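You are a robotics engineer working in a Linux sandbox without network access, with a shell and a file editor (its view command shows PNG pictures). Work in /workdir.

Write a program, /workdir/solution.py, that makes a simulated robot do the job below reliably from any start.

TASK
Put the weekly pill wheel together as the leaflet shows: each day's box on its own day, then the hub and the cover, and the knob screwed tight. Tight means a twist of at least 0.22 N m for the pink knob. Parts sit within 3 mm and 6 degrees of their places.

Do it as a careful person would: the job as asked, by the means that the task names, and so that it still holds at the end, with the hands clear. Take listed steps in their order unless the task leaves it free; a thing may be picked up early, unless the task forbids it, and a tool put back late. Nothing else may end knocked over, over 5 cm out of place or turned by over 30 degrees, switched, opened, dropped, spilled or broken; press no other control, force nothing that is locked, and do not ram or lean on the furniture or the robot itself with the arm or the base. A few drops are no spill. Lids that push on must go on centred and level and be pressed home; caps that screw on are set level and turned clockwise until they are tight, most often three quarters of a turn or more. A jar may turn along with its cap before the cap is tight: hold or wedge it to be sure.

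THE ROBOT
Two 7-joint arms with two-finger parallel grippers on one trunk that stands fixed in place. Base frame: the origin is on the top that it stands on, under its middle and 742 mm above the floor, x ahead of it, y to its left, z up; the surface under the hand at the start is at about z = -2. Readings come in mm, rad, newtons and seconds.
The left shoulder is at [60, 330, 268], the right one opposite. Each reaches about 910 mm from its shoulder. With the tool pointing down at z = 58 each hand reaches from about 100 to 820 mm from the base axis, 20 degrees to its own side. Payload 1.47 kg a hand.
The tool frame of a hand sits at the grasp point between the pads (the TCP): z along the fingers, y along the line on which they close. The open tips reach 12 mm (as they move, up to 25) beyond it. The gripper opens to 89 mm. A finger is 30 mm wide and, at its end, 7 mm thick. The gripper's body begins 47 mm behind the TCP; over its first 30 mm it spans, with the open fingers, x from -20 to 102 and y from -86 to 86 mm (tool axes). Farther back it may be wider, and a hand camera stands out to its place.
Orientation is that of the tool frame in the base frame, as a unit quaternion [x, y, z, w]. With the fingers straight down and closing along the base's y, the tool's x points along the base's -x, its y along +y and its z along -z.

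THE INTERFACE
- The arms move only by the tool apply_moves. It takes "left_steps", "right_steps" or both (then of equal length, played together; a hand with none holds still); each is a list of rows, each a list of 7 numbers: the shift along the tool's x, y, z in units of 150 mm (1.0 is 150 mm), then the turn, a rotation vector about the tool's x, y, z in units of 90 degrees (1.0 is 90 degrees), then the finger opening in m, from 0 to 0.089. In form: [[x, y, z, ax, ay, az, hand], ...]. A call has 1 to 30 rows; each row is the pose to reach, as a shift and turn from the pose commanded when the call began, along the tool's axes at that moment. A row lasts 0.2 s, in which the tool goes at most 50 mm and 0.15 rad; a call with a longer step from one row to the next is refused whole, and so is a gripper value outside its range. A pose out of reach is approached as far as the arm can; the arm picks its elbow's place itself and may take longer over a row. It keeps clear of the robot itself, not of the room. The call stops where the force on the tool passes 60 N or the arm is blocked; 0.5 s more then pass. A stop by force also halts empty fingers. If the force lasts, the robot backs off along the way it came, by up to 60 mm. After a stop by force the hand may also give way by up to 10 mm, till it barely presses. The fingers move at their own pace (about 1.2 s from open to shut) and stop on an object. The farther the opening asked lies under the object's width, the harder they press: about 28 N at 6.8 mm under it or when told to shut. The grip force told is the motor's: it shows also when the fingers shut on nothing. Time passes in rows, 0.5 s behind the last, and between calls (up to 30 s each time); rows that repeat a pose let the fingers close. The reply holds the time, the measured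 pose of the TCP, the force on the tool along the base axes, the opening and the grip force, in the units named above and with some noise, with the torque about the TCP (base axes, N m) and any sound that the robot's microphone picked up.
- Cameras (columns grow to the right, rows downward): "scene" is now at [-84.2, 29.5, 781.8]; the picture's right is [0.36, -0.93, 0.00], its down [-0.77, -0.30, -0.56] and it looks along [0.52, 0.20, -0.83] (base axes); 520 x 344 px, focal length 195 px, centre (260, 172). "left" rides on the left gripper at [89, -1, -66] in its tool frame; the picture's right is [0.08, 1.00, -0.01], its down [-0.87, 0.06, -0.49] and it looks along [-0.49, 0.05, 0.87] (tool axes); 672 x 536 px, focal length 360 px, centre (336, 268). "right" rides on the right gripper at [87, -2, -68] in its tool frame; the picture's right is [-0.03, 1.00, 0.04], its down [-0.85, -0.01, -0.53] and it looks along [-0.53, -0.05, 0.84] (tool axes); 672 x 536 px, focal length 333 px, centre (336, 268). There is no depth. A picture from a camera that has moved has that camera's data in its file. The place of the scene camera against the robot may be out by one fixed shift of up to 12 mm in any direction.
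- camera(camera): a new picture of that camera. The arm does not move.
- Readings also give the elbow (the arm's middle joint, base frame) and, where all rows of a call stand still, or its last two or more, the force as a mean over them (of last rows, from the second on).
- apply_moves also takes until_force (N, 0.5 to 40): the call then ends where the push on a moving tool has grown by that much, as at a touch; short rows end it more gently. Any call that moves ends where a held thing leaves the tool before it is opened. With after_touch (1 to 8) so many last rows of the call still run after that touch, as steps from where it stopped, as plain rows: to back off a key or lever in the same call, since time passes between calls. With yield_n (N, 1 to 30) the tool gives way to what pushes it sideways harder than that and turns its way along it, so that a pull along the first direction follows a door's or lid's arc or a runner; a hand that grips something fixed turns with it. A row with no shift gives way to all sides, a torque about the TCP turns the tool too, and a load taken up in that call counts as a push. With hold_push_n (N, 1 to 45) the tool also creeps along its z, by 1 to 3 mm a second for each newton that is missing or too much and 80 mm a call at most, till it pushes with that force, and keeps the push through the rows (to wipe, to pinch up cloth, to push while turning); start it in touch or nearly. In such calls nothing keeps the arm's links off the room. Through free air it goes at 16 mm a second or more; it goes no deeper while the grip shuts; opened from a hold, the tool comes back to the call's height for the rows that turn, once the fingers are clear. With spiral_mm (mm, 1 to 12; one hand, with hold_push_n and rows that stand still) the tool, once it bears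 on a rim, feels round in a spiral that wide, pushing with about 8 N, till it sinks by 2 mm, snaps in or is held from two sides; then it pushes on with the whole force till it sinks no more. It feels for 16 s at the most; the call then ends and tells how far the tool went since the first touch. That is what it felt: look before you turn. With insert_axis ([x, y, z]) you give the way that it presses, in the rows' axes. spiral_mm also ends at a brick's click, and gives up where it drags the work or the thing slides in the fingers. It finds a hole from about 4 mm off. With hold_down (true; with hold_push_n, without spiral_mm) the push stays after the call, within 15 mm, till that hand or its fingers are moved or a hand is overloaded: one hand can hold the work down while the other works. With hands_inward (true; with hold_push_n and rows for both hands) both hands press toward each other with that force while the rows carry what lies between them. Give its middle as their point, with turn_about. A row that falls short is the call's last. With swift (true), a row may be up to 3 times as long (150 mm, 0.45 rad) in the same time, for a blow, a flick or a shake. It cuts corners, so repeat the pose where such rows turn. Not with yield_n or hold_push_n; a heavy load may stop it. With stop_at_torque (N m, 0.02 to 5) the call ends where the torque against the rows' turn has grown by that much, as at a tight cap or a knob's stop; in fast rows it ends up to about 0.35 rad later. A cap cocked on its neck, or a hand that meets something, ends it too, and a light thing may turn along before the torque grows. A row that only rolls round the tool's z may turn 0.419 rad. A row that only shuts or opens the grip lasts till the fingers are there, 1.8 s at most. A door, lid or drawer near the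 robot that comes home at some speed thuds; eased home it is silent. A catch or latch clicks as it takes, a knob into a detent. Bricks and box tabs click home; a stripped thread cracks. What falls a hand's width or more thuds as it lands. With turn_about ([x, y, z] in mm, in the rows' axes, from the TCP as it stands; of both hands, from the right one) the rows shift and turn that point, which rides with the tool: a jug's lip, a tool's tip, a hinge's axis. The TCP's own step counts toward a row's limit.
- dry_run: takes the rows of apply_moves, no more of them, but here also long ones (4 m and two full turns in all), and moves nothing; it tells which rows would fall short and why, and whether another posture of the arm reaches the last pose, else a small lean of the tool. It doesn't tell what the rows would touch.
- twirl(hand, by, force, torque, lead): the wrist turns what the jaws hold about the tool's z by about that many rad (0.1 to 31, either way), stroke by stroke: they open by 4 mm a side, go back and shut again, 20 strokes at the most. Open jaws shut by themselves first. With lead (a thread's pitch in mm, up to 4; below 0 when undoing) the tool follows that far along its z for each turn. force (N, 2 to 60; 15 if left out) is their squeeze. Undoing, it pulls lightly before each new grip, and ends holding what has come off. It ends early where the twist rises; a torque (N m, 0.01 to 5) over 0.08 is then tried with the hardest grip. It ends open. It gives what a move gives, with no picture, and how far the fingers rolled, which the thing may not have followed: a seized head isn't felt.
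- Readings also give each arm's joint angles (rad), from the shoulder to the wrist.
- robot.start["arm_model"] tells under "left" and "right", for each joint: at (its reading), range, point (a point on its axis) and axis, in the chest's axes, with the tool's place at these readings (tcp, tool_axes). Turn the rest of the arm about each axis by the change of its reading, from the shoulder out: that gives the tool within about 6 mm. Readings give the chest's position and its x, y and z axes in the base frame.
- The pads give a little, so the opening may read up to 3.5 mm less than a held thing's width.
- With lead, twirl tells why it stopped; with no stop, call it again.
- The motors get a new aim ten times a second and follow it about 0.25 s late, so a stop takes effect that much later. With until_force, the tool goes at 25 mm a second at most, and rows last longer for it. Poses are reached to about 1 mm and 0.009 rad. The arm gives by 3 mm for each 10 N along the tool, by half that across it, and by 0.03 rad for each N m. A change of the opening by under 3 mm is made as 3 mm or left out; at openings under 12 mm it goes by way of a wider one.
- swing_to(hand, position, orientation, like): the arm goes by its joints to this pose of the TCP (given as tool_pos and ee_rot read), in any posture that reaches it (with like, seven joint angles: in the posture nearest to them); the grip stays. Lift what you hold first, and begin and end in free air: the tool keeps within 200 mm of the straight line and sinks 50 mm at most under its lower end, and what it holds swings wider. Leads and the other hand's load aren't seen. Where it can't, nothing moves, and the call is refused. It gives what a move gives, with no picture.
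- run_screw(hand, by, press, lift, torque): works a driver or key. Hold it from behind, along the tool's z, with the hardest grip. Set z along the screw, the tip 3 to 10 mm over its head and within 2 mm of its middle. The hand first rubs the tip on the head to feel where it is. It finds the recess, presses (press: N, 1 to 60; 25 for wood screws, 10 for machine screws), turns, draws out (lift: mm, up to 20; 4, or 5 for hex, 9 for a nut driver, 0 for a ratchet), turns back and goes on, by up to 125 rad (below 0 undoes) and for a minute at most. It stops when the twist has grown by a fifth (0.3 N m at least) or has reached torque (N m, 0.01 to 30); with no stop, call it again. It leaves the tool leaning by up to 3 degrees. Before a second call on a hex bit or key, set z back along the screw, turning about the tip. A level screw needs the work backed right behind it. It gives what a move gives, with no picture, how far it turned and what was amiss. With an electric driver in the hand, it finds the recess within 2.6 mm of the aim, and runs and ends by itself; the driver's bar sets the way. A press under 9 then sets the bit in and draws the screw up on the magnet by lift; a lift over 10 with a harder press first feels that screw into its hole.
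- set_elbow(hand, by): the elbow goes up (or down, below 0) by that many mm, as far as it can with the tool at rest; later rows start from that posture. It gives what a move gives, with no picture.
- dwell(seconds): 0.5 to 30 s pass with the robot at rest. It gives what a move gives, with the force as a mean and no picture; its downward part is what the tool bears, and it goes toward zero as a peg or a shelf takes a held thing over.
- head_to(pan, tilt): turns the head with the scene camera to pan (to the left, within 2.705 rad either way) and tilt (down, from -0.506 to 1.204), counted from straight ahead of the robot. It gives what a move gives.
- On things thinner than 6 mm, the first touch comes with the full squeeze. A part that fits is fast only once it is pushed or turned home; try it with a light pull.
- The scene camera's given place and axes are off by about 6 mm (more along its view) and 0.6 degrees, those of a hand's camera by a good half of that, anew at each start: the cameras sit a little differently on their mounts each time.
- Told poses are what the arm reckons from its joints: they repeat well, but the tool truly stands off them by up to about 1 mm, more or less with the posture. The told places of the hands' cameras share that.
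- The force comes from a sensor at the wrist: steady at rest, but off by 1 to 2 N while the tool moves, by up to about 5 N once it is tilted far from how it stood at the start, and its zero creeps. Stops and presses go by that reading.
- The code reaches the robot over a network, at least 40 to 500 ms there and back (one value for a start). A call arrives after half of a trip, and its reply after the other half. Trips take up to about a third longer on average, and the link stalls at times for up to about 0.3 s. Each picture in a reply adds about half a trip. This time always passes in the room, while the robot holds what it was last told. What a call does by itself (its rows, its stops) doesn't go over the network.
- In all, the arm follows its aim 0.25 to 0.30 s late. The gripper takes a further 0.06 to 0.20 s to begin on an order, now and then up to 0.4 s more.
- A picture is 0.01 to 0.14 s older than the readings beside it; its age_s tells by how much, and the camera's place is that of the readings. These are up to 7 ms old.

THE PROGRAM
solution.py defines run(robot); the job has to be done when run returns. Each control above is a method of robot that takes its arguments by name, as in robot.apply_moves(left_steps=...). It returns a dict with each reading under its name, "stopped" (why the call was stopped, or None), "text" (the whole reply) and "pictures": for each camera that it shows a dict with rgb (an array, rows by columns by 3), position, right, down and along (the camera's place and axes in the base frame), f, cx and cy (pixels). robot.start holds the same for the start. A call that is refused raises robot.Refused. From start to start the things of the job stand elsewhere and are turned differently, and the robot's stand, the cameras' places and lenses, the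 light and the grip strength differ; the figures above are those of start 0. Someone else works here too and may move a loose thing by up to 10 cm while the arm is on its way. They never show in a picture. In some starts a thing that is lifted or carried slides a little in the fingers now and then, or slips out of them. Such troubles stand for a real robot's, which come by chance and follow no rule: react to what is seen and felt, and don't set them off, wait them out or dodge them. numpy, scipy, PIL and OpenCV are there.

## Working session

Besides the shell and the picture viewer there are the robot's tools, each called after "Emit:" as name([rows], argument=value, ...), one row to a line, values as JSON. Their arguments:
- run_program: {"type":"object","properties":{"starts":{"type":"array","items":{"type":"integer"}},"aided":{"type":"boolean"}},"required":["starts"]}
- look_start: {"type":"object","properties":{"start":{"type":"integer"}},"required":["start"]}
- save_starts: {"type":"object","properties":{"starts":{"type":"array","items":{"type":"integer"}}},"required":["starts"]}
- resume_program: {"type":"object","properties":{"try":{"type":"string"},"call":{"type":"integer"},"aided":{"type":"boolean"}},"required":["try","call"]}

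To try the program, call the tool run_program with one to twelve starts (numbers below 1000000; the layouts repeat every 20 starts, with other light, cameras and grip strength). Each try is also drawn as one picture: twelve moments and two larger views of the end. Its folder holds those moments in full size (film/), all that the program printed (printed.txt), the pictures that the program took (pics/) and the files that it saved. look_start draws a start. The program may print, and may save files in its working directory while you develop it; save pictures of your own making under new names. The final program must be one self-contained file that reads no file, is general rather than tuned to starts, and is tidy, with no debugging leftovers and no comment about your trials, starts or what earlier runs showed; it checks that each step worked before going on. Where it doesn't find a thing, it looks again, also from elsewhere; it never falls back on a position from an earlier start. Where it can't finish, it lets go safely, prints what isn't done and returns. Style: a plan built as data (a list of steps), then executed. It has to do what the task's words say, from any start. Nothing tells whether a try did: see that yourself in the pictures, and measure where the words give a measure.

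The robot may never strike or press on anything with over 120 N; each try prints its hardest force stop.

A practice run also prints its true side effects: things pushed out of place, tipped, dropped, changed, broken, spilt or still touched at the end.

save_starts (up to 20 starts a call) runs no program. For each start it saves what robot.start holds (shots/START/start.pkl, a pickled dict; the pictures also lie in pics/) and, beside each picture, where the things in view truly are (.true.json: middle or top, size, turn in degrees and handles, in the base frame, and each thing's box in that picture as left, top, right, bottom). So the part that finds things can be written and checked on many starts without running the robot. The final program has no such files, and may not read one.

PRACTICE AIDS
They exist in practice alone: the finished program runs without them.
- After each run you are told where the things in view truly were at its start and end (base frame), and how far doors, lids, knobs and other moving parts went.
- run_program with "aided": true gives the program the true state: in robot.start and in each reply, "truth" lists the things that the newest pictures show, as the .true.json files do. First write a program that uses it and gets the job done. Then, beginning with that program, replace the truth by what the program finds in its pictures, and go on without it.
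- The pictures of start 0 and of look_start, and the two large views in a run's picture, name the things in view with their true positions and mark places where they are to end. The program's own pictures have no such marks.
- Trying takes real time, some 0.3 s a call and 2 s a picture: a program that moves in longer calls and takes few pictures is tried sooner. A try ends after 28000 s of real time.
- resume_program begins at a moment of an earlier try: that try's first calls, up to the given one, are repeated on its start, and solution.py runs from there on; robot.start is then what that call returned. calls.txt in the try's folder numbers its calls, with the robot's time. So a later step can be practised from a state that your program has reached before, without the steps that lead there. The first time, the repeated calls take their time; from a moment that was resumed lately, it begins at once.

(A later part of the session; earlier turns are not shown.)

```bash
cd /workdir && cat src/f_job.py
```

```text
# ---------------------------------------------------------------------------------- the job

LOOKOUTS = ((430, 230, 330), (340, 380, 290), (390, 40, 290), (290, 200, 220))
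PARKING = (370, 370, 300)
STROKE_ROLL, WIND, BRACE_FORCE = 2.4, 0.6, 33.0
TIGHT, AIMED_TWIST = 0.22, 0.32


class Job:
    def __init__(self, robot):
        self.link, self.table = Link(robot), Table()
        self.left, self.right = Arm(self.link, "left"), Arm(self.link, "right")
        self.held = self.grip = None

    # ------------------------------------------------------------------ getting about

    def leaflet_room(self, pose):
        """How much farther from the leaflet a hand is than it needs to turn freely."""
        return self.table.leaflet.distance((pose @ shift(z=-60))[None, :, 3])[0] - 150

    def off_leaflet(self, pose):
        while self.leaflet_room(pose) < 0:
            pose = shift(*-10 * self.table.leaflet_pose[:3, 0]) @ pose
        return pose

    def detour(self, arm, start, end):
        """The poses by which a hand gets from one pose to another without nearing the leaflet."""
        first, last = self.off_leaflet(start), self.off_leaflet(end)
        nearest = min(arm.path(first, last), key=self.leaflet_room)
        return [first, self.off_leaflet(nearest), last] if self.leaflet_room(nearest) < -5 else [first, last]

    def travel(self, arm, goal):
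        """Take an empty hand to a pose, over everything on the table."""
        if apart(arm.pose, goal) < 30 and abs(arm.roll(goal) - arm.roll(arm.pose)) < 0.4:
            return arm.go(goal)
        arm.rise_to(TRAVEL_HEIGHT)
        first, *rest = self.detour(arm, arm.pose, shift(z=max(0, TRAVEL_HEIGHT - goal[2, 3])) @ goal)
        if apart(arm.pose, first) > 3:
            arm.move(first)
        for pose in rest:
            arm.swing(pose)
        if apart(arm.pose, goal) > 3:
            arm.go(goal)

    def park(self, arm):
        goal = hand_pose(*np.multiply(PARKING, (1, arm.sign, 1)), 0)
        if apart(arm.pose, goal) > 10:
            self.travel(arm, goal)

    def use(self, arm):
        self.park(self.right if arm is self.left else self.left)
        return arm

    def overlook(self, arm, lookout):
        self.travel(self.use(arm), hand_pose(*np.multiply(lookout, (1, arm.sign, 1)), 0))
        arm.set_gap(WIDE_OPEN)
        return arm.look()

    def look_at_dish(self, arm, roll=0.0, height=TRAVEL_HEIGHT + 5):
        self.travel(self.use(arm), arm.over(self.table.dish, height, roll) @ shift(5))
        arm.set_gap(WIDE_OPEN)
        return arm.look()

    # ------------------------------------------------------------------ finding

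    def sees_dish(self, arm, view, but=None):
        table, sizes = self.table, (1.0,) if arm.is_calibrated else np.linspace(0.85, 1.15, 11)
        return (arm.is_calibrated and table.track_dish(view, arm.table_height, but=but)
                or table.spot_dish(view, arm.table_height, sizes, but))

    def require_dish(self, arm, view, but=None):
        size = self.sees_dish(arm, view, but)
        if not size:
            raise Trouble("the dish is not where it was")
        return size

    def find_dish(self, arm):
        if not any(self.sees_dish(arm, self.overlook(arm, lookout)) for lookout in LOOKOUTS[2::-1]):
            raise Trouble("the dish is not to be seen")

    def find(self, part):
        """Look for a part from one lookout after another; others that show are noted too."""
        table = self.table
        first = part.arm or (self.left if part in table.boxes else self.right)
        kin = table.boxes if part in table.boxes else table.parts[len(table.boxes):]
        for arm, lookout in product((first, self.right if first is self.left else self.left), LOOKOUTS):
            view = self.overlook(arm, lookout)
            self.sees_dish(arm, view)
            below = shift(lookout[0] - 90, arm.sign * lookout[1], arm.table_height)
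            for sought, height in [(other, 3) for other in kin] + [(part, 17), (part, 33)]:
                if sought.pose is None and table.spot(view, sought, below @ shift(z=height), 290, 4):
                    sought.arm = sought.arm or (self.left if sought.pose[1, 3] > table.dish[1, 3] else self.right)
            if part.pose is not None:
                return
        raise Trouble(f"the {part.name} is not to be seen")

    def see_held(self, arm):
        """Measure, in one picture, how the part sits in the fingers and where the dish stands."""
        part, view = self.held, arm.look()
        self.check_hold(arm)
        pads = arm.pose @ shift(z=tip_reach(arm.gap) - 5) @ turn(x=np.pi / 2)
        in_pads = inv(pads) @ arm.pose @ inv(self.grip)
        shape, others = part.shape.plain.at(in_pads), self.table.others(part)
        stayed = Fit([view], shape, pads, (0.3, 0.3, 0.3, 0.003, 0.003, 0.005), others, reaches=(3, 2))
        slid = seek(view, shape, pads, 10, 0.3, 2, (3, 3, 0.5, 0.01, 0.01, 0.05), others, count=3)[0]
        fit = slid if slid.support > stayed.support + 0.08 else stayed
        if not fit.is_good(0.5):
            raise Trouble(f"the {part.name} sits askew in the fingers")
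        self.grip = inv(fit.pose @ in_pads) @ arm.pose
        if not self.table.track_dish(view, arm.table_height, fit.shape.at(fit.pose)):
            raise Trouble("the dish is not where it was")

    # ------------------------------------------------------------------ taking

    def seat_pose(self, part, tool):
        """Where the part is to go; a round one is turned to suit the arm that holds it by this grip."""
        pose, arm = self.table.dish @ part.seat, part.arm
        if part.swing:
            return pose
        return pose @ turn(z=(STROKE_ROLL if part is self.table.knob else 0) - arm.roll(pose @ tool))

    def grip_cost(self, part, pose, grip, others):
        arm, tools = part.arm, [pose @ grip.tool] + [self.seat_pose(part, grip.tool) @ grip.tool] * grip.direct
        room = min(arm.room(tool, self.table.obstacles) for tool in tools)
        failures = sum(norm((tools[0] - failed) @ HAND_BALLS[[0, -1]].T) < 25 for failed in part.failed_grips)
        return (5 * max(-room, 0) + max(15 - room, 0) + 25 * max(-finger_room(tools[0], grip.width + 3, others), 0)
                + 30 * abs(grip.lean) + 30 * (not grip.direct) + 2 * abs(arm.roll(tools[0])) + 25 * failures)

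    def best_grip(self, part, pose, only_direct=False):
        others = self.table.others(part)
        return min(((self.grip_cost(part, pose, grip, others), grip) for grip in part.grips()
                    if grip.direct or not only_direct), key=lambda pair: pair[0])

    def approach(self, part):
        """Get the open hand over a part and see it from there. Gives the grip and, if one is needed, a bare place."""
        table, place, grip = self.table, None, None
        for _ in range(6):
            if part.pose is None:
                self.find(part)
            self.make_room(part.arm)
            grip, expected = self.best_grip(part, part.pose)[1], part.pose
            if not grip.direct:
                place = table.clear_place(self.overlook(part.arm, LOOKOUTS[0]), part)
            part.failed_grips.append(expected @ grip.tool)
            self.travel(self.use(part.arm), shift(z=45) @ expected @ grip.tool)
            part.failed_grips.pop()
            part.arm.set_gap(WIDE_OPEN)
            if not table.spot(part.arm.look(), part, expected, 15, 3):
                part.pose = None
                continue
            if not part.swing:
                part.pose = part.pose @ turn(z=lean_and_heading(inv(part.pose) @ expected)[1])
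            if apart(part.pose, expected) < 10 and norm(rotvec(inv(expected) @ part.pose)) < 0.15:
                return grip, place
        raise Trouble(f"the {part.name} is not where it was seen")

    def pick(self, part, grip):
        arm, tool, others = part.arm, part.pose @ grip.tool, self.table.others(part)
        play = next((play for play in (10, 8, 6, 4) if finger_room(tool, grip.width + play, others) > 1), 3)
        part.failed_grips.append(tool)
        arm.set_gap(grip.width + play)
        arm.go(shift(z=part.depth + 14) @ tool)
        if not arm.feel_to(tool, step=3) and apart(arm.pose, tool) > part.depth / 2:
            raise Trouble(f"the fingers met something on the way to the {part.name}")
        arm.set_gap(grip.width - SQUEEZE)
        if abs(arm.gap - grip.width) > 3.5:
            raise Trouble(f"the fingers missed the {part.name}")
        part.failed_grips.pop()
        x, _, z = (inv(tool) @ arm.pose)[:3, 3]
        self.held, self.grip = part, grip.tool @ shift(x, 0, z)

    # ------------------------------------------------------------------ putting

    def check_hold(self, arm):
        if not arm.is_holding:
            part, self.held = self.held, None
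            part.pose = None
            raise Trouble(f"the {part.name} slipped out of the fingers")

    def carry(self, goal):
        """Take the held part over a pose, just high enough to pass the post."""
        arm, table = self.held.arm, self.table
        height = table.dish[2, 3] + POST_TOP * table.scale + 8
        start, end = (shift(z=max(0, height - pose[2, 3])) @ pose @ self.grip
                      for pose in (arm.pose @ inv(self.grip), goal))
        for pose in (start, *self.detour(arm, start, end), end):
            if norm((pose - arm.pose) @ HAND_BALLS.T) > 8:
                arrived = arm.move(pose, step=25)
                self.check_hold(arm)
                if not arrived:
                    raise Trouble(f"the {self.held.name} could not be carried to its place")

    def is_engaged(self, part, pose, height=0.0):
        """Whether a part at this pose is in its pocket or on the post, no higher than it needs to be."""
        aside, above, turned = part.misfit(inv(self.table.dish) @ pose)
        return aside < 2.5 and turned < 0.1 and above < max(height + 1.5, part.engaged)

    def release(self, arm, play=4.0):
        if self.held:
            self.held.pose, self.held = levelled(arm.pose @ inv(self.grip)), None
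        arm.set_gap(arm.gap + play)
        arm.move(shift(z=20) @ arm.pose, step=7)

    def set_down(self, goal):
        """Put the held part down, by touch, at about a pose."""
        arm = self.held.arm
        self.carry(goal)
        if arm.feel_to(shift(z=5) @ goal @ self.grip, step=5):
            arm.feel_to(shift(z=-8) @ goal @ self.grip, step=1.2)
        self.check_hold(arm)
        self.release(arm)

    def move_aside(self, part, place):
        """Set the held part on a bare place, turned so that it can be taken well for its seat."""
        def cost(pose):
            room = part.arm.room(pose @ self.grip, self.table.obstacles)
            return self.best_grip(part, pose, only_direct=True)[0] + 3 * max(20 - room, 0)

        self.set_down(min((place @ turn(z=angle) for angle in np.arange(12) * np.pi / 6), key=cost))

    def lower_into_seat(self, part):
        """Bring the held part down into its seat, or as near to it as the fingers get between the boxes."""
        arm, table = part.arm, self.table

        def at(height, aside=0.0):
            return shift(z=height) @ self.seat_pose(part, self.grip) @ self.grip @ shift(aside)

        def above():
            return (arm.pose - at(0))[2, 3]

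        self.carry(self.seat_pose(part, self.grip))
        for aside in (0, 0, 0.8, -0.8, 1.6, -1.6):
            self.see_held(arm)
            if above() > part.mouth + 20:
                arm.move(at(above()))
                if not arm.feel_to(at(part.mouth + 4), step=4):
                    arm.move(shift(z=6) @ arm.pose)
                    continue
                self.see_held(arm)
            lowest = 0.3
            if finger_room(at(0), arm.gap + 4, table.seated().at(table.dish)) < 0.3:
                lowest = next(height for height in np.arange(0, 30, 0.3)
                              if finger_room(at(height), arm.gap + 4, table.seated().at(table.dish)) > 1)
            arm.move(at(above(), aside))
            if arm.feel_to(at(max(part.mouth - 5, lowest), aside), step=1.2) and above() > lowest + 0.5:
                arm.feel_to(at(lowest, aside), step=2.5)
            self.see_held(arm)
            if self.is_engaged(part, arm.pose @ inv(self.grip), lowest):
                return
            arm.move(shift(z=max(part.mouth + 4 - above(), 4)) @ arm.pose, step=5)
        raise Trouble(f"the {part.name} does not go into its seat")

    def make_room(self, arm):
        """If the dish stands too close to the robot or the leaflet, slide it back by its post."""
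        table = self.table

        def is_handy(pose, margin):
            return (norm(pose[:2, 3]) > 200 + margin and table.leaflet.distance(pose[None, :, 3])[0] > 80 + margin
                    and all(norm(pose[:2, 3] - place) > NEAREST_WRIST + 65 + margin for place in SHOULDERS.values()))

        if is_handy(table.dish, 0) or apart(table.dish, table.first_dish) < 20:
            return
        roll = max(np.arange(-2, 2.1, 0.5),
                   key=lambda roll: min(arm.room(arm.over(table.dish, 60, roll), table.obstacles), 40) - abs(roll))
        self.require_dish(arm, self.look_at_dish(arm, roll))
        ways = [shift(*share * (table.first_dish - table.dish)[:2, 3]) for share in np.linspace(0.1, 1, 10)]
        way = next((way for way in ways if is_handy(way @ table.dish, 25)), ways[-1])
        tips = (40 if table.cover.in_dish is None else 52) * table.scale
        arm.set_gap(45)
        arm.go(arm.over(table.dish, 115, roll))
        if not arm.feel_to(arm.over(table.dish, tips + tip_reach(18), roll), step=5):
            raise Trouble("the fingers met something on the way to the post")
        arm.set_gap(0)
        before = arm.pose
        arm.move(way @ before, step=5, until_force=8)
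        table.dish = shift(*(arm.pose - before)[:2, 3]) @ table.dish
        self.release(arm, play=30)
        self.require_dish(arm, self.look_at_dish(arm))

    def check_seats(self, arm, newest):
        """Look at the wheel from above and measure the newest part's seat, and those of all parts in the open."""
        table = self.table
        roll = np.clip(arm.roll(arm.pose), -2, 2)
        for roll in (roll, roll - np.copysign(2, roll)):
            view = self.look_at_dish(arm, roll)
            self.require_dish(arm, view, but=newest)
            index = table.parts.index(newest)
            parts = table.parts[:index + 1] if index < table.parts.index(table.cover) else [newest]
            table.check_seats(view, parts)
            if all(part.in_dish is not None for part in parts):
                return
        raise Trouble(", ".join(part.name for part in parts if part.in_dish is None) + " not seated")

    def fetch(self, part):
        """Take a part so that it can be seated, with a stop on a bare place if it lies awkwardly."""
        for _ in range(3):
            grip, place = self.approach(part)
            self.pick(part, grip)
            if grip.direct:
                return
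            self.move_aside(part, place)
        raise Trouble(f"no good grip on the {part.name}")

    # ------------------------------------------------------------------ the knob

    def see_knob(self, arm, view):
        """How high the knob stands over its seat, or None if it isn't upright on the post."""
        table, knob = self.table, self.table.knob
        self.require_dish(arm, view)
        fit = max((Fit([view], knob.shape, table.dish @ knob.seat @ shift(z=height), (1, 1, 3, 0.01, 0.01))
                   for height in np.arange(0, knob.mouth + 1, 1.5)), key=lambda fit: fit.score)
        off_centre, height, turned = knob.misfit(inv(table.dish) @ fit.pose)
        knob.pose = fit.pose if fit.is_good(0.5) and off_centre < 3 and turned < 0.1 else None
        return None if knob.pose is None else height

    def stroke(self, arm, home):
        """Turn the gripped knob through the wrist's range, keeping the dish down at home; False if it binds."""
        back, before = np.clip((home - self.table.dish)[:2, 3], -5, 5), arm.pose
        arm.push(np.r_[back, -4])
        axis = shift(*(arm.pose - before)[:3, 3]) @ self.table.knob.pose
        free = arm.twist(axis, arm.roll(arm.pose) + STROKE_ROLL, stop_at_torque=0.1)
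        if free:
            arm.push(4 * UP)
        return free

    def wind(self, arm, angles, **options):
        """Grip the knob, turn it on by these angles, let go and turn back. Gives the twist felt after each."""
        knob, rest, twists = self.table.knob, arm.read("torque"), []
        arm.set_gap(0)
        if abs(arm.gap - knob.width) > 3.5:
            raise Trouble("the fingers missed the knob")
        for angle in angles:
            arm.twist(knob.pose, angle, **options)
            twists.append((arm.read("torque") - rest)[2])
        arm.set_gap(knob.width + 8)
        arm.twist(knob.pose, -sum(angles))
        return twists

    def brace(self, pose):
        """Press the wheel on the table with the left hand's open fingers, one each side of the knob."""
        arm = self.left
        arm.set_gap(WIDE_OPEN)
        arm.swing(shift(z=10) @ pose @ shift(z=-170))
        arm.go(shift(z=10) @ pose @ shift(z=-50), step=20)
        clear = arm.feel_to(shift(z=6) @ pose, step=5)
        rest = arm.read("wrist_force")
        if not clear or arm.feel_to(shift(z=-4) @ pose):
            raise Trouble("the left hand did not meet the cover where it should")
        for _ in range(6):
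            force = arm.read("wrist_force") - rest
            arm.push(np.r_[np.clip(0.4 * force[:2], -2, 2), max(0.3 * (force[2] - BRACE_FORCE - 2), -4)])

    def two_hand_poses(self):
        """Poses in which the hands lean apart, the left one on the cover, the right one on the knob."""
        table, knob = self.table, self.table.knob

        def poses(side):
            brace = shift(*table.dish[:3, 3]) @ turn(z=side) @ shift(6, 0, COVER_PLATE * table.scale) @ turn(y=0.66)
            pinch = shift(*knob.pose[:3, 3] + 8 * UP) @ turn(z=side + np.pi + WIND / 2) @ turn(y=0.44)
            return brace @ shift(-15, 0, tip_reach(WIDE_OPEN)) @ DOWN, pinch @ shift(z=tip_reach(knob.width)) @ DOWN

        def merit(side):
            rooms = [arm.room(pose @ shift(z=-back), table.obstacles)
                     for arm, pose in zip((self.left, self.right), poses(side)) for back in (0, 110)]
            return min(*rooms, 30) - 10 * abs(side - np.pi / 2)

        return poses(max(np.radians(np.arange(20, 161, 5)), key=merit))

    # ------------------------------------------------------------------ the plan's steps

    def survey(self):
        table = self.table
        scene = View(self.link.call("camera", camera="scene")["pictures"]["scene"])
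        table.spot_dish(scene, 0, sizes=(0.94, 1.0, 1.06))
        seen = table.spot_leaflet(scene)
        for arm in (self.left, self.right):
            arm.rise_to(330)
        for arm in (self.left, self.right):
            self.park(arm)
        if not seen and not table.spot_leaflet(View(self.link.call("camera", camera="scene")["pictures"]["scene"])):
            self.travel(self.left, hand_pose(300, 60, 300, 0) @ turn(z=2.3))
            table.spot_leaflet(self.left.look())
        if table.dish is None:
            self.find_dish(self.right)

    def calibrate(self, side):
        """Measure how a hand's camera sits, from three views of the dish and a touch on its post."""
        arm, table = getattr(self, side), self.table
        self.make_room(arm)
        views, places, size_is_known = [], [], self.left.is_calibrated or self.right.is_calibrated
        for roll, height in ((0, 220), (-2.1, 140), (2.1, 110)):
            views.append(self.look_at_dish(arm, roll, height))
            size = self.require_dish(arm, views[-1])
            if size_is_known:
                table.dish, size = shift(*(1 - 1 / size) * (views[-1].pose - table.dish)[:3, 3]) @ table.dish, 1
            places.append(table.dish[:, 3])
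        misses = np.mean(places, 0) - places
        leeway = (5, 5, 10, 0, 0, 0.1, 0 if size_is_known else 0.05, 3, 3, 4, 0.01, 0.01, 0.01)
        fit = Fit(views, table.wheel().at(grow(size)), shift(*misses[-1, :3]) @ table.dish, leeway,
                  reaches=(8, 6, 4, 3, 2, 1.5),
                  camera_shift=np.mean([inv(view.pose)[:3] @ miss for view, miss in zip(views, misses)], 0))
        if not fit.is_good(0.7):
            raise Trouble("the views of the dish do not agree")
        table.dish, scale = fit.pose, table.scale * size * (1 + fit.change[6])
        touch = arm.over(table.dish, POST_TOP * scale + tip_reach(18), 2.1) @ shift(y=12.5)
        arm.set_gap(18)
        arm.go(shift(z=17) @ touch)
        if arm.feel_to(shift(z=-15) @ touch, step=1.5):
            raise Trouble("the post was not felt")
        error = shift(z=(arm.pose - touch)[2, 3])
        arm.rise_to(TRAVEL_HEIGHT)
        arm.camera_correction = arm.camera_correction @ inv(views[0].pose) @ error @ views[0].pose @ nudge(fit.change[7:])
        table.dish = error @ table.dish
        arm.table_height, arm.is_calibrated = table.dish[2, 3], True
        if not size_is_known:
            table.set_scale(scale)
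            table.correct_first_sight()
            self.left.table_height = self.right.table_height = arm.table_height

    def install(self, name):
        """Seat the named part, and first any earlier one that has left its seat."""
        for part in self.table.parts:
            if part.in_dish is None and part.pose is not None and self.is_engaged(part, part.pose):
                with suppress(Trouble):
                    self.check_seats(part.arm, part)
            if part.in_dish is None:
                self.fetch(part)
                self.lower_into_seat(part)
                self.release(part.arm)
                self.check_seats(part.arm, part)
            if part.name == name:
                return

    def screw_on(self):
        """Set the knob on the post and run it down till it binds or takes the wheel along."""
        table, knob = self.table, self.table.knob
        if knob.arm is None or self.see_knob(knob.arm, self.look_at_dish(knob.arm)) is None:
            self.fetch(knob)
            self.lower_into_seat(knob)
            knob.pose = knob.arm.pose @ inv(self.grip)
            self.stroke(knob.arm, table.dish)
            self.held = None
        arm, home = knob.arm, table.dish
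        arm.set_gap(knob.width + 14)
        for _ in range(26):
            pinch = arm.over(knob.pose, knob.height - knob.depth + tip_reach(knob.width), STROKE_ROLL)
            arm.go(shift(z=max(0, (arm.pose - pinch)[2, 3])) @ pinch)
            heading, height = bearing(table.dish[:, 0]), self.see_knob(arm, arm.look())
            if height is None:
                raise Trouble("the knob does not stand on the post")
            if height < 0 or height < 1.3 and abs(wrap(bearing(table.dish[:, 0]) - heading)) > 0.2:
                break
            if not arm.feel_to(arm.over(knob.pose, knob.height - knob.depth + tip_reach(knob.width), STROKE_ROLL), 5):
                raise Trouble("the fingers met something on the way to the knob")
            arm.set_gap(knob.width - SQUEEZE)
            free = self.stroke(arm, home)
            arm.set_gap(knob.width + 14)
            if height < 1.3 and not free:
                break
        else:
            raise Trouble("the knob does not run down")

    def tighten(self):
        """Hold the wheel with one hand and turn the knob with the other till the twist is reached."""
        arm, knob = self.right, self.table.knob
        self.make_room(arm)
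        if self.see_knob(arm, self.look_at_dish(arm)) is None:
            raise Trouble("the knob does not stand on the post")
        brace, pinch = self.two_hand_poses()
        arm.set_gap(knob.width + 12)
        self.travel(arm, pinch @ shift(z=-60))
        twists, reached = [], [0.0]
        try:
            self.brace(brace)
            if not arm.feel_to(pinch, step=5):
                raise Trouble("the fingers met something on the way to the knob")
            for _ in range(40):
                twists += self.wind(arm, [WIND / 3] * 3, step=0.07)
                reached.append(sorted(twists)[-2])
                if reached[-1] > AIMED_TWIST or sum(twist > TIGHT + 0.02 for twist in reached) > 4:
                    break
                pads_slip = 0.15 < reached[-1] < reached[-2] + 0.03
                if pads_slip:
                    self.wind(arm, [WIND], step=0.4, swift=True)
        finally:
            arm.set_gap(knob.width + 8)
            arm.move(pinch @ shift(z=-70), step=15)
            if apart(self.left.pose, brace) < 100:
                self.left.push(18 * UP)
                self.left.rise_to(brace[2, 3] + 8)
                self.left.move(shift(z=10) @ brace @ shift(z=-170))
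        if reached[-1] < TIGHT:
            raise Trouble(f"the knob took only {reached[-1]:.2f} N m")
        print(f"knob tightened with {reached[-1]:.2f} N m")

    def inspect(self):
        try:
            self.check_seats(self.right, self.table.knob)
        finally:
            self.park(self.right)

    def recover(self):
        """After trouble: put back what is held, get the hands clear, and see where the dish is."""
        with suppress(Trouble):
            if self.held and not self.is_engaged(self.held, self.held.arm.pose @ inv(self.grip)):
                self.set_down(self.held.pose)
        for arm in (self.right, self.left):
            with suppress(Trouble):
                if arm.is_holding:
                    self.release(arm)
                arm.rise_to(TRAVEL_HEIGHT)
        with suppress(Trouble):
            self.find_dish(min((self.left, self.right), key=lambda arm: arm.pose[2, 3]))


PLAN = [(Job.survey,), (Job.calibrate, "right"), (Job.calibrate, "left"),
        *[(Job.install, f"{colour} box") for colour in BOX_ORDER],
        (Job.install, "hub"), (Job.install, "cover"), (Job.screw_on,), (Job.tighten,), (Job.inspect,)]
TRIES = 6


def run(robot):
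    job = Job(robot)
    titles = [" ".join([action.__name__, *arguments]) for action, *arguments in PLAN]
    for index, (action, *arguments) in enumerate(PLAN):
        for _ in range(TRIES):
            try:
                action(job, *arguments)
                break
            except Trouble as trouble:
                print(f"{titles[index]}: {trouble}")
                job.recover()
        else:
            print("not done:", ", ".join(titles[index:]))
            return
    print("the pill wheel is put together")
```

```bash
cd /workdir && cat dev/wrap.py dev/inject.py dev/mk.sh dev/res.py dev/crop.py dev/pic.py dev/replay.py; ls; ls tries 2>/dev/null | tail; git status 2>/dev/null | head -3
```

```text
# ======== development wrapper
import pickle as _pk, time as _time, traceback as _tb
np.set_printoptions(suppress=True, precision=2, linewidth=250)
_run = run
class _G: n = 0; T = {}; out = None; depth = 0; fits = []; pic = 0; t = 0; stop_after = None; views = {}
def _log(*a):
    print(f'{_G.n:4d} ' + ' ' * _G.depth + ' '.join(f'{x:.2f}' if isinstance(x, (float, np.floating)) else str(x) for x in a), file=_G.out, flush=True)
class _Rec:
    def __init__(s, robot):
        s.r, s.start, s.Refused = robot, robot.start, robot.Refused; s.f = None if getattr(robot, 'replay', 0) is True else open('replies.pkl', 'wb'); s.note('start', {}, robot.start)
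    def note(s, name, kw, o):
        if isinstance(o, dict):
            for x in o.get('truth', []): _G.T[x['name']] = x
            o = {**o, 'pictures': {k: {**p, 'rgb': None} for k, p in o.get('pictures', {}).items()}}
        if s.f: _pk.dump((name, kw, o), s.f); s.f.flush()
    def __getattr__(s, name):
        def f(**kw):
            _G.n += 1
            try: o = getattr(s.r, name)(**kw)
            except s.Refused as e: s.note(name, kw, str(e)); _log('REFUSED', name, str(e)[:200]); raise
            s.note(name, kw, o); _G.t = o.get('t', _G.t)
            ex = {k: v for k, v in o.items() if k not in {'taken', 'stopped', 'text', 't', 'truth', 'pictures', 'arm_model', 'chest position', 'chest axes', 'head pan, tilt'} and not k.startswith(('left_', 'right_')) and 'allow a turn' not in k}
            ex = {k: v for k, v in ex.items() if not k.startswith('stopped in')}
            if ex or o['stopped']: _log('#', name, (o['stopped'] or '').replace('the force on the tool changed by as much as was asked', 'touch').split(';')[0][:90], str(ex or '')[:220])
            return o
        return f
def _tn(p): return {'hub': 'gray hub', 'cover': 'clear cover', 'knob': 'pink knob', 'dish': 'pill wheel dish'}.get(p, p.replace(' box', ' day box'))
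def _err(name, pose, h=0):
    x = _G.T.get(_tn(name))
    if pose is None: return f'none (true {x and (x["centre"], x["tilt"])})'
    s = f'at {pose[:3, 3].round(1)} tilt {np.degrees(tilt(pose)):.1f}'
    if not x: return s + f' yaw {np.degrees(bearing(pose[:, 0])):.1f}'
    return s + f'/{x["tilt"]} err {np.r_[(pose @ shift(z=h / 2))[:2, 3] - x["centre"][:2], pose[2, 3] - x["foot_top_z"][0]].round(1)}' + (f' {np.degrees(wrap(bearing(pose[:, 0]) - np.radians(x["yaw"] - 90))):.1f}' if 'box' in name or name == 'dish' else '') + (f' yaw {x["yaw"]}' if name in ('dish', 'knob') else '')
def _hook(cls, name, after=None, quiet=False):
    g = getattr(cls, name)
    def f(self, *a, **k):
        if not quiet: _log('>', name, *[getattr(x, 'name', getattr(x, 'side', x if isinstance(x, str) else '')) for x in a], f't={_G.t}')
        _G.depth += 1; m = len(_G.fits)
        try: r = g(self, *a, **k)
        except Trouble as e: _log('TROUBLE', name, e); raise
        finally: _G.depth -= 1
        if after: _log(' ', name, *after(self, r, *a), 'scores', ' '.join(dict.fromkeys(f'{x.support * 100:.0f}/{x.colour * 100:.0f}' for x in sorted(_G.fits[m:], key=lambda x: -x.score)[:4]))) if len(_G.fits) > m else _log(' ', name, *after(self, r, *a))
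        return r
    f.__name__ = name; setattr(cls, name, f)
_fi = Fit.__init__
def _fit(self, views, *a, **k):
    _fi(self, views, *a, **k); self.n = _G.n; _G.fits.append(self)
    if _G.n in _G.views: self.views = views
Fit.__init__ = _fit
for _n in 'survey install screw_on tighten inspect recover find find_dish move_aside set_down brace'.split(): _hook(Job, _n)
_hook(Job, 'calibrate', lambda s, r, side: [s.table.scale * 156, _G.T.get(_tn('dish'), {}).get('size'), _err('dish', s.table.dish), getattr(s, side).camera_correction[:3, 3], _G.fits[-1].score])
_hook(Job, 'pick', lambda s, r, p, g: [p.name, 'lean', g.lean, g.direct, 'roll', p.arm.roll(p.arm.pose), 'gap', p.arm.gap - g.width, 'room', p.arm.room(p.arm.pose, s.table.obstacles)], True)
_hook(Job, 'see_held', lambda s, r, a: [_err(s.held.name, a.pose @ inv(s.grip), s.held.height), 'in tool', inv(s.grip)[:3, 3].round(1), 'misfit', np.array(s.held.misfit(inv(s.table.dish) @ a.pose @ inv(s.grip))), 'sc', max(f.score for f in _G.fits[-6:-2])], True)
_hook(Job, 'see_knob', lambda s, r, *a: [r, _err('knob', s.table.knob.pose)], True)
_hook(Arm, 'twist', lambda s, r, *a: [r, 'F', s.read('wrist_force'), 'T', s.read('torque'), [_G.T.get(_tn(n), {}).get('yaw') for n in ('knob', 'dish')]], True)
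_hook(Table, 'spot', lambda s, r, v, p, *a: [p.name, r, _err(p.name, p.pose if r else None, p.height)], True)
_hook(Table, 'track_dish', lambda s, r, *a: [r, _err('dish', s.dish)], True)
_hook(Table, 'spot_dish', lambda s, r, *a: [r, _err('dish', s.dish)], True)
_hook(Table, 'spot_leaflet', lambda s, r, *a: [r, (s.leaflet_pose @ shift(96.5))[:3, 3], np.degrees(bearing(s.leaflet_pose[:, 0])) - 90, [_G.T.get('pill wheel leaflet', {}).get(k) for k in ('centre', 'yaw')]], True)
_hook(Table, 'clear_place', lambda s, r, *a: [r[:3, 3]], True)
_hook(Table, 'check_seats', lambda s, r, v, ps: [_err('dish', s.dish), '|', *[f'{p.name[:3]}{"" if p.in_dish is not None else "!!"}{np.array(p.misfit(inv(s.dish) @ p.pose)) if p.pose is not None else None}' for p in ps if p is ps[-1] or p.in_dish is None], _err(ps[-1].name, ps[-1].pose, ps[-1].height)], True)
def _collect():
    pick, see, seqs = Job.pick, Job.see_held, []
    def p2(s, part, g): pick(s, part, g); seqs.append(dict(name=part.name, scale=part.scale, grip=s.grip.copy(), looks=[]))
    def s2(s, arm):
        part = s.held
        try: return see(s, arm)
        finally:
            seqs[-1]['looks'].append(dict(n=_G.n, side=arm.side, corr=arm.camera_correction.copy(), tool=arm.pose, gap=arm.gap))
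            if s.link.robot.f: _pk.dump(seqs, open('held.pkl', 'wb'))
    Job.pick, Job.see_held = p2, s2
_collect()
PLAN = [(getattr(Job, a.__name__), *r) for a, *r in PLAN]
def run(robot):
    _G.out = _G.out or open('log.txt', 'w'); t = _time.process_time()
    if _G.stop_after: del PLAN[_G.stop_after:]
    try: _run(_Rec(robot))
    finally: _log('cpu', _time.process_time() - t)
def _inject(chance=1.0, only=None):
    carry, play, done, state = Job.carry, Arm.play, set(), {}
    def c2(s, goal):
        state.setdefault('rng', np.random.default_rng(int(s.table.scale * 1e6)))
        p = s.held
        if p.name not in done and (only is None or any(k in p.name for k in only)):
            done.add(p.name)
            if state['rng'].random() < chance:
                state['left'] = state['rng'].uniform(0.1, 1) * (60 + norm((goal - p.pose)[:2, 3])); state['name'] = p.name
        try: return carry(s, goal)
        finally: state.pop('left', None)
    def p2(s, steps, **o):
        if 'left' in state:
            d = np.cumsum(norm(np.diff(np.r_[[np.zeros(3)], [x[:3, 3] for x in steps]], axis=0), axis=1))
            if d[-1] >= state['left']:
                k = int(np.argmax(d >= state.pop('left'))); steps = (list(steps) + [steps[-1]] * 3)[:k + 3]
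                rows = [np.r_[x[:3, 3] / 150, rotvec(x) / (np.pi / 2), (s.asked_gap if i < k - 1 else s.gap + 3) / 1000].tolist() for i, x in enumerate(steps)]
                s.link.call('apply_moves', **{s.side + '_steps': rows}); play(s, [np.eye(4)])
                x = _G.T[_tn(state['name'])]; _log('# DROPPED', state['name'], x['centre'], x['tilt'], 'from dish', round(norm(np.subtract(x['centre'], _G.T[_tn('dish')]['centre'])[:2])))
                return False
            state['left'] -= d[-1]
        return play(s, steps, **o)
    Job.carry, Arm.play = c2, p2
#!/bin/bash
# mk.sh [final | extra python line]
cd /workdir
if [ "$1" = final ]; then cat src/?_*.py > solution.py; else cat src/?_*.py dev/wrap.py > solution.py; echo "$1" >> solution.py; fi
python -m py_compile solution.py && (python -m pyflakes solution.py 2>/dev/null; true)
"""res.py run : a short digest of each try of a run"""
import sys,glob,re;sys.path.insert(0,'/workdir/dev')
from replay import *
for d in sorted(glob.glob(f'/workdir/runs/{int(sys.argv[1]):03d}_*'),key=os.path.getmtime):
    s=d.split('start')[-1];L=open(d+'/log.txt').read().split('\n');R=replies(f'{sys.argv[1]}/{s}')
    tw=[o['right_torque'][2] for n,kw,o in R if 'turn_about' in kw and 'stop_at_torque' not in kw]
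    print(f'== {s}: aside',sum('> move_aside' in l for l in L),'finds',sum('> find ' in l for l in L),'held looks',sum(' see_held at' in l for l in L),'strokes',sum('stop_at_torque' in kw for n,kw,o in R),'twists',len(tw),tw[-8:])
    for l in L:
        if re.search(r'^ *\d+  TROUBLE|REFUSED|!!|left the tool|short|sound|blocked|thud|crack|over 60',l) or ('#' in l and not re.search('touch|torque grew',l)): print('  ',re.sub(r' +',' ',re.sub(r'at \[.*?\| ','',l))[:170])
"""crop.py run/start:call:name ... : crops round a thing in the next pictures from that call on"""
import sys;sys.path.insert(0,'/workdir/dev')
from replay import *
ims=[];N=4
for a in sys.argv[1:]:
    run,c,name=a.split(':');R=replies(run);k=0
    for i in range(int(c),len(R)):
        o=R[i][2]
        if not isinstance(o,dict) or not o['pictures']: continue
        x=[x for x in o['truth'] if name in x['name']];p=list(o['pictures'].values())[0]
        if not x: continue
        d=np.subtract(x[0]['centre'],p['position']);z=d@p['along'];u,v=d@p['right']/z*p['f']+p['cx'],d@p['down']/z*p['f']+p['cy'];s=220/(110*p['f']/z)
        im=cv2.warpAffine(cv2.imread(p['file']),np.array([[s,0,110-u*s],[0,s,110-v*s]]),(220,220),flags=cv2.INTER_CUBIC);cv2.putText(im,f'{i} {z:.0f}',(3,14),0,.45,(255,0,255),1);ims.append(im);k+=1
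        if k==N: break
    ims+=[ims[0]*0]*(N-k)
sheet(ims,N)
"""pic.py run call... : the pictures of these calls side by side"""
import sys;sys.path.insert(0,'/workdir/dev')
from replay import *
R=replies(sys.argv[1]);ims=[]
for c in sys.argv[2:]:
    for p in R[int(c)][2]['pictures'].values():
        im=cv2.resize(cv2.imread(p['file']),(672,536) if len(sys.argv)<7 else (448,357),interpolation=cv2.INTER_AREA);cv2.putText(im,c,(5,18),0,.6,(255,0,255),2);ims.append(im)
sheet(ims,min(len(ims),2 if len(ims)<5 else 3))
"""usage (import): R=replay(run, upto=None, keep=(calls...), own=True) -> namespace; own=True uses the run's own solution.py"""
import sys,glob,pickle,json,os,io,numpy as np,cv2
class Stop(BaseException): pass
class Refused(Exception): pass
def rundir(run): r,_,s=str(run).partition('/');return glob.glob(f'/workdir/runs/{int(r):03d}_start{s or "*"}')[0]
def replies(run):
    d=rundir(run);f=open(d+'/replies.pkl','rb');out=[]
    while True:
        try: out.append(pickle.load(f))
        except EOFError: break
    pics=[p for p in sorted(glob.glob(d+'/pics/*.png'),key=lambda p:int(os.path.basename(p).split('_')[0])) if not os.path.basename(p).startswith('000')]
    k=0
    for i,(n,kw,o) in enumerate(out):
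        if isinstance(o,dict):
            for c,p in o['pictures'].items():
                if i==0: p['file']=f'{d}/pics/000_{c}.png'
                elif k<len(pics): p['file']=pics[k];k+=1
    return out
def withrgb(o):
    if not isinstance(o,dict): return o
    return {**o,'pictures':{c:{**p,'rgb':cv2.imread(p['file'])[...,::-1].copy()} for c,p in o['pictures'].items()}}
class Robot:
    replay=True;Refused=Refused
    def __init__(s,run,upto):
        s.all=replies(run);s.i=0;s.upto=upto or len(s.all)-1;s.start=withrgb(s.all[0][2])
    def __getattr__(s,name):
        def f(**kw):
            s.i+=1
            if s.i>s.upto: raise Stop
            n,k,o=s.all[s.i]
            if n!=name: print('DIVERGED at',s.i,n,name);raise Stop
            if isinstance(o,str): raise Refused(o)
            return withrgb(o)
        return f
def source(run=None):
    if run is not None: return open(rundir(run)+'/solution.py').read()
    return ''.join(open(f).read() for f in sorted(glob.glob('/workdir/src/?_*.py'))+['/workdir/dev/wrap.py'])
def replay(run,upto=None,keep=(),own=True,out=None):
    ns={};exec(compile(source(run if own else None),'solution.py','exec'),ns)
    G=ns['_G'];G.out=out or io.StringIO();G.views=set(keep)
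    init=ns['Job'].__init__
    def i2(s,r): init(s,r);ns['job']=s
    ns['Job'].__init__=i2
    try: ns['run'](Robot(run,upto))
    except Stop: pass
    return ns
def draw(fit,view=None,size=600,pad=25,full=False):
    v=view or fit.views[0];h=fit.shape.at(fit.placed(v,fit.change));c=v.unhidden(h.edges,h.solids+fit.hiders.solids)
    if c.sum()<2: return cv2.resize(np.uint8(v.image[...,::-1]),(size,size))
    px,n=v.trace(h.edges[c,0],h.edges[c,1]);m,cl=v.nearest_edges(px,n,1.5)
    lo,hi=(np.zeros(2),v.size*1.) if full else (px.min(0)-pad,px.max(0)+pad);w=(hi-lo).max();lo=(lo+hi-w)/2;k=size/w
    im=cv2.warpAffine(np.ascontiguousarray(v.image[...,::-1]).astype(np.uint8),np.array([[k,0,-lo[0]*k],[0,k,-lo[1]*k]]),(size,size),flags=cv2.INTER_CUBIC)
    for p,a,b in zip((px-lo)*k,m,cl): cv2.circle(im,tuple(int(round(x*8)) for x in p),12,(0,0,255) if b<.3 or abs(a)>1 else (255,255,0) if abs(a)<.5 else (255,0,0),-1,cv2.LINE_AA,3)
    cv2.putText(im,f'{getattr(fit,"n","")} {fit.score:.2f}',(5,18),0,.6,(255,0,255),2)
    return im
def sheet(ims,cols=3,out='/tmp/a.png'):
    ims=ims+[ims[0]*0]*(-len(ims)%cols);cv2.imwrite(out,np.vstack([np.hstack(ims[i:i+cols]) for i in range(0,len(ims),cols)]))
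if __name__=='__main__':
    # replay.py run call[:i,j] ... : draws the best fit of each shape at these calls
    run=sys.argv[1];calls=[int(a) for a in sys.argv[2:]]
    ns=replay(run,max(calls),calls);ims=[]
    for c in calls:
        groups={}
        for f in ns['_G'].fits:
            if f.n==c: groups.setdefault((len(f.shape.samples),tuple(f.shape.spots)),[]).append(f)
        ims+=[draw(max(g,key=lambda f:f.score),size=480) for g in groups.values()]
    sheet(ims,min(len(ims),4 if len(ims)>6 else 3))
__pycache__
data
dev
pics
runs
shots
solution.py
src
start0
```

```bash
cd /workdir && ls runs | wc -l; grep -l "slipped\|askew" runs/*/printed.txt; for f in $(grep -l "left the tool" runs/*/log.txt); do echo $f $(grep -n "left the tool" $f | cut -c1-60 | head -3); done; python - <<'E'
import json,glob
x=json.load(open(sorted(glob.glob('/workdir/shots/*/pics/*scene*.true.json'))[0]))
for t in (x if isinstance(x,list) else x['things']): print(t['name'],t.get('centre'),t.get('size'))
E
```

```text
91
runs/037_start36/printed.txt
runs/042_start4/printed.txt
runs/048_start200/printed.txt
runs/048_start201/printed.txt
runs/048_start204/printed.txt
runs/048_start206/printed.txt
runs/042_start16/log.txt 238: 497 # apply_moves stopped in row 3 (left hand): the he
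runs/042_start4/log.txt 34: 57 # apply_moves stopped in row 15 (left hand): the he
runs/044_start16/log.txt 200: 437 # apply_moves stopped in row 3 (left hand): the he
pill wheel dish [255.0, 46.0, 30.0] [168.0, 168.0, 65.0]
red day box [330.0, 207.0, 17.0] [66.0, 50.0, 29.0]
orange day box [311.0, 299.0, 17.0] [66.0, 50.0, 29.0]
yellow day box [328.0, 398.0, 17.0] [66.0, 50.0, 29.0]
green day box [400.0, 290.0, 17.0] [66.0, 50.0, 29.0]
teal day box [402.0, 229.0, 17.0] [66.0, 50.0, 29.0]
blue day box [249.0, 185.0, 17.0] [66.0, 50.0, 29.0]
purple day box [248.0, 347.0, 17.0] [66.0, 50.0, 29.0]
gray hub [264.0, -285.0, 17.0] [28.0, 28.0, 30.0]
clear cover [356.0, -175.0, 14.0] [168.0, 168.0, 24.0]
pink knob [352.0, -305.0, 13.0] [35.0, 35.0, 23.0]
pill wheel leaflet [571.0, 63.0, 131.0] [420.0, 193.0, 265.0]
cover tray [344.0, -201.0, 3.0] [256.0, 191.0, 11.0]
day box tray [320.0, 297.0, 4.0] [299.0, 247.0, 11.0]
blue pajama top [287.0, 577.0, 28.0] None
```

```bash
cd /workdir && grep -h "DROPPED" runs/048_*/log.txt | cut -c1-120; cp -r src /workdir/data/src_before_tumble; dev/mk.sh final; wc -l solution.py
```

```text
  42  # DROPPED green box [392.0, 177.0, 27.0] 47 from dish 189
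  41  # DROPPED green box [316.0, 425.0, 15.0] 170 from dish 366
  87    # DROPPED yellow box [248.0, 325.0, 11.0] 0 from dish 284
 144  # DROPPED orange box [317.0, 300.0, 11.0] 0 from dish 243
 182  # DROPPED red box [309.0, 237.0, 11.0] 0 from dish 182
 221  # DROPPED purple box [322.0, 98.0, 46.0] 90 from dish 47
  44    # DROPPED green box [413.0, 347.0, 43.0] 0 from dish 310
 249  # DROPPED yellow box [313.0, 188.0, 16.0] 16 from dish 120
 288  # DROPPED orange box [302.0, 193.0, 16.0] 21 from dish 120
 327  # DROPPED red box [294.0, 280.0, 21.0] 90 from dish 203
  40  # DROPPED green box [382.0, 131.0, 12.0] 180 from dish 193
  89    # DROPPED yellow box [227.0, 320.0, 12.0] 0 from dish 341
 146  # DROPPED orange box [317.0, 66.0, 16.0] 20 from dish 103
 213  # DROPPED red box [321.0, 135.0, 22.0] 90 from dish 166
1281 solution.py
```

```bash
cd /workdir && cat runs/037_start36/printed.txt; sed -n 28,50p runs/042_start4/log.txt | cut -c1-200; python dev/slides.py 42 44 47 2>&1 | tail -30
```

```text
install yellow box: the yellow box does not go into its seat
install yellow box: yellow box not seated
install yellow box: the yellow box sits askew in the fingers
install yellow box: the yellow box is not where it was seen
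install yellow box: the yellow box is not where it was seen
install yellow box: the yellow box is not where it was seen
not done: install yellow box, install orange box, install red box, install purple box, install blue box, install teal box, install hub, install cover, screw_on, tighten, inspect
  40    pick green box lean 0.22 False roll -0.28 gap -0.06 room 39.90
  40  > move_aside green box  t=90.9
  40   > set_down  t=90.9
  45    # apply_moves stopped in row 10 (left hand): touch 
  50    spot green box True at [492.5 344.2  -4.6] tilt 0.0/0 err [0.5 0.2 0.4] -0.5 scores 89/100 45/100
  54    pick green box lean 0.00 True roll -0.04 gap -0.06 room 22.30
  57  # apply_moves stopped in row 15 (left hand): the held thing left the tool 
  57  TROUBLE install the green box slipped out of the fingers
  57 > recover t=123.9
  58  > find_dish left t=125.2
  61     track_dish True at [266.4  77.1  -4. ] tilt 0.0/0 err [1.4 2.1 1. ] -0.5 yaw -122.0 scores 86/94
  61 > install green box t=129.9
  61  > find green box t=129.9
  63     track_dish True at [264.2  78.   -3.9] tilt 0.0/0 err [-0.8  3.   1.1] -0.5 yaw -122.0 scores 84/91
  63     spot green box False none (true ([317.0, 76.0, 22.0], 17)) scores 54/99 52/100 48/100 40/94
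  63     spot green box False none (true ([317.0, 76.0, 22.0], 17)) scores 53/100 52/100 47/100 44/99
  63     spot green box False none (true ([317.0, 76.0, 22.0], 17)) scores 51/100 50/98 36/100
  65     track_dish True at [261.6  76.8  -4. ] tilt 0.0/0 err [-3.4  1.8  1. ] -0.4 yaw -122.0 scores 83/90 56/92
  65     spot green box False none (true ([317.0, 76.0, 22.0], 17)) scores 47/100 42/100 40/100
  65     spot green box False none (true ([317.0, 76.0, 22.0], 17)) scores 51/92 45/100 39/100 41/95
  65     spot green box False none (true ([317.0, 76.0, 22.0], 17)) scores 42/100 37/100 42/89 43/78
  67     track_dish True at [266.2  77.2  -3.9] tilt 0.0/0 err [1.2 2.2 1.1] -0.5 yaw -122.0 scores 87/95 52/91
  67     spot green box True at [314.3  78.3   2.4] tilt 9.0/17 err [-1.6  0.4  2.4] 1.5 scores 83/100 58/100 44/100 43/97
42 13 | 42 16 gre@60(8s)[4, 0, 1] cle@389(8s)[2, -1, -1] cle@390(12s)[-2, -1, -1] | 42 4 OUT@57 blu@213(3s)[2, 0, 0] | 42 6 | 44 1 | 44 13 | 44 16 | 44 2 | 44 3 | 44 8 | 47 105 | 47 109 | 47 110 | 47 111 | 47 112 | 47 114 | 47 115 | 47 117 blu@196(11s)[-3, -1, 1] tea@215(8s)[4, 1, 1] | 47 118 | 47 119 | 
```

Emit:
run_program(starts=[300,306,307])

```text
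start 300: the program ran to its end; ended at 838 s after 459 calls; force stops 0; side effects: none; picture: runs/049_start300/film.png
truly, at the start (base frame, mm): pill wheel dish middle [255.0, 46.0, 30.0], turned -91.0 degrees; red day box middle [330.0, 207.0, 17.0], turned 87.0 degrees; orange day box middle [310.0, 299.0, 17.0], turned -120.0 degrees; yellow day box middle [328.0, 398.0, 17.0], turned -176.0 degrees; green day box middle [400.0, 290.0, 17.0], turned 131.0 degrees; teal day box middle [402.0, 229.0, 17.0], turned 16.0 degrees; blue day box middle [249.0, 185.0, 17.0], turned -122.0 degrees; purple day box middle [248.0, 347.0, 17.0], turned -94.0 degrees; gray hub middle [264.0, -285.0, 17.0], turned 76.0 degrees; clear cover middle [356.0, -175.0, 14.0], turned 21.0 degrees; pink knob middle [352.0, -304.0, 13.0], turned 150.0 degrees; cover tray middle [344.0, -201.0, 3.0], turned -103.0 degrees; pill wheel leaflet middle [571.0, 64.0, 131.0], turned -87.0 degrees; day box tray middle [320.0, 297.0, 4.0], turned -89.0 degrees
truly, at the end (base frame, mm): pill wheel dish middle [254.0, 53.0, 30.0], turned 153.0 degrees; red day box middle [279.0, 102.0, 18.0], turned 153.0 degrees; orange day box middle [309.0, 64.0, 18.0], turned 101.0 degrees; yellow day box middle [297.0, 18.0, 18.0], turned 50.0 degrees; green day box middle [253.0, -1.0, 18.0], turned -1.0 degrees; teal day box middle [210.0, 19.0, 18.0], turned -53.0 degrees; blue day box middle [201.0, 66.0, 18.0], turned -104.0 degrees; purple day box middle [231.0, 103.0, 18.0], turned -156.0 degrees; gray hub middle [254.0, 53.0, 18.0], turned 21.0 degrees; clear cover middle [254.0, 53.0, 39.0], turned -64.0 degrees; pink knob middle [254.0, 53.0, 62.0], turned 19.0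 degrees; day box tray middle [320.0, 297.0, 4.0], turned -89.0 degrees; cover tray middle [344.0, -201.0, 3.0], turned -103.0 degrees; blue pajama top middle [287.0, 577.0, 28.0], its own corners (two of the hem, then the upper outer ends) [[311.0, 588.0, 10.0], [288.0, 596.0, -1.0], [223.0, 662.0, -1.0], [318.0, 479.0, 14.0]], the middle of its top edge [237.0, 557.0, 0.0], 22% lying open; pill wheel leaflet middle [571.0, 64.0, 131.0], turned -87.0 degrees
install red box: the red box slipped out of the fingers
install blue box: the blue box slipped out of the fingers
knob tightened with 0.34 N m
the pill wheel is put together

start 306: the program ran to its end; ended at 783 s after 430 calls; force stops 0; side effects: none; picture: runs/049_start306/film.png
truly, at the start (base frame, mm): pill wheel dish middle [261.0, -19.0, 25.0], turned -16.0 degrees; red day box middle [308.0, 155.0, 12.0], turned 74.0 degrees; orange day box middle [379.0, 226.0, 12.0], turned 35.0 degrees; yellow day box middle [232.0, 246.0, 12.0], turned 68.0 degrees; green day box middle [397.0, 127.0, 12.0], turned -119.0 degrees; teal day box middle [235.0, 131.0, 12.0], turned 160.0 degrees; blue day box middle [305.0, 219.0, 12.0], turned 23.0 degrees; purple day box middle [325.0, 318.0, 12.0], turned -135.0 degrees; gray hub middle [204.0, -383.0, 13.0], turned 30.0 degrees; clear cover middle [288.0, -254.0, 10.0], turned 41.0 degrees; pink knob middle [305.0, -368.0, 10.0], turned -62.0 degrees; pill wheel leaflet middle [541.0, -19.0, 127.0], turned -95.0 degrees; cover tray middle [281.0, -292.0, 0.0], turned -90.0 degrees; day box tray middle [311.0, 230.0, 0.0], turned -92.0 degrees
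truly, at the end (base frame, mm): pill wheel dish middle [258.0, -15.0, 25.0], turned -107.0 degrees; red day box middle [207.0, 0.0, 13.0], turned -107.0 degrees; orange day box middle [237.0, 34.0, 13.0], turned -158.0 degrees; yellow day box middle [283.0, 32.0, 13.0], turned 150.0 degrees; green day box middle [309.0, -6.0, 13.0], turned 99.0 degrees; teal day box middle [297.0, -50.0, 13.0], turned 48.0 degrees; blue day box middle [255.0, -67.0, 13.0], turned -4.0 degrees; purple day box middle [215.0, -45.0, 13.0], turned -55.0 degrees; gray hub middle [257.0, -15.0, 14.0], turned 25.0 degrees; clear cover middle [257.0, -15.0, 33.0], turned -23.0 degrees; pink knob middle [258.0, -15.0, 55.0], turned 50.0 degrees; blue pajama top middle [311.0, 532.0, 24.0], its own corners (two of the hem, then the upper outer ends) [[337.0, 540.0, 7.0], [315.0, 551.0, -4.0], [256.0, 624.0, -4.0], [332.0, 431.0, 10.0]], the middle of its top edge [259.0, 517.0, -4.0], 22% lying open; cover tray middle [281.0, -292.0, 0.0], turned -90.0 degrees; day box tray middle [311.0, 230.0, 0.0], turned -92.0 degrees; pill wheel leaflet middle [541.0, -19.0, 127.0], turned -95.0 degrees
knob tightened with 0.42 N m
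the pill wheel is put together

start 307: the program ran to its end; ended at 922 s after 474 calls; force stops 0; side effects: none; picture: runs/049_start307/film.png
truly, at the start (base frame, mm): pill wheel dish middle [399.0, 81.0, 21.0], turned 106.0 degrees; red day box middle [261.0, 394.0, 8.0], turned -166.0 degrees; orange day box middle [373.0, 315.0, 8.0], turned -88.0 degrees; yellow day box middle [199.0, 317.0, 8.0], turned -103.0 degrees; green day box middle [291.0, 312.0, 8.0], turned 169.0 degrees; teal day box middle [219.0, 245.0, 8.0], turned 27.0 degrees; blue day box middle [300.0, 230.0, 8.0], turned 96.0 degrees; purple day box middle [359.0, 244.0, 8.0], turned -64.0 degrees; gray hub middle [311.0, -342.0, 9.0], turned 117.0 degrees; clear cover middle [341.0, -200.0, 6.0], turned -43.0 degrees; pink knob middle [423.0, -292.0, 5.0], turned -143.0 degrees; pill wheel leaflet middle [602.0, 89.0, 123.0], turned -82.0 degrees; day box tray middle [287.0, 321.0, -4.0], turned -80.0 degrees; cover tray middle [350.0, -228.0, -4.0], turned -81.0 degrees
truly, at the end (base frame, mm): pill wheel dish middle [395.0, 84.0, 21.0], turned 103.0 degrees; red day box middle [446.0, 95.0, 9.0], turned 103.0 degrees; orange day box middle [437.0, 51.0, 9.0], turned 52.0 degrees; yellow day box middle [396.0, 31.0, 9.0], turned 0.0 degrees; green day box middle [355.0, 51.0, 9.0], turned -51.0 degrees; teal day box middle [344.0, 95.0, 9.0], turned -102.0 degrees; blue day box middle [372.0, 131.0, 9.0], turned -154.0 degrees; purple day box middle [417.0, 130.0, 9.0], turned 155.0 degrees; clear cover middle [396.0, 83.0, 29.0], turned -25.0 degrees; pink knob middle [395.0, 84.0, 51.0], turned -31.0 degrees; day box tray middle [287.0, 321.0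, -4.0], turned -80.0 degrees; cover tray middle [350.0, -228.0, -4.0], turned -81.0 degrees; blue pajama top middle [259.0, 600.0, 20.0], its own corners (two of the hem, then the upper outer ends) [[282.0, 612.0, 2.0], [259.0, 618.0, -8.0], [187.0, 678.0, -9.0], [300.0, 505.0, 6.0]], the middle of its top edge [211.0, 574.0, -8.0], 22% lying open; pill wheel leaflet middle [602.0, 89.0, 123.0], turned -82.0 degrees
knob tightened with 0.41 N m
the pill wheel is put together
```

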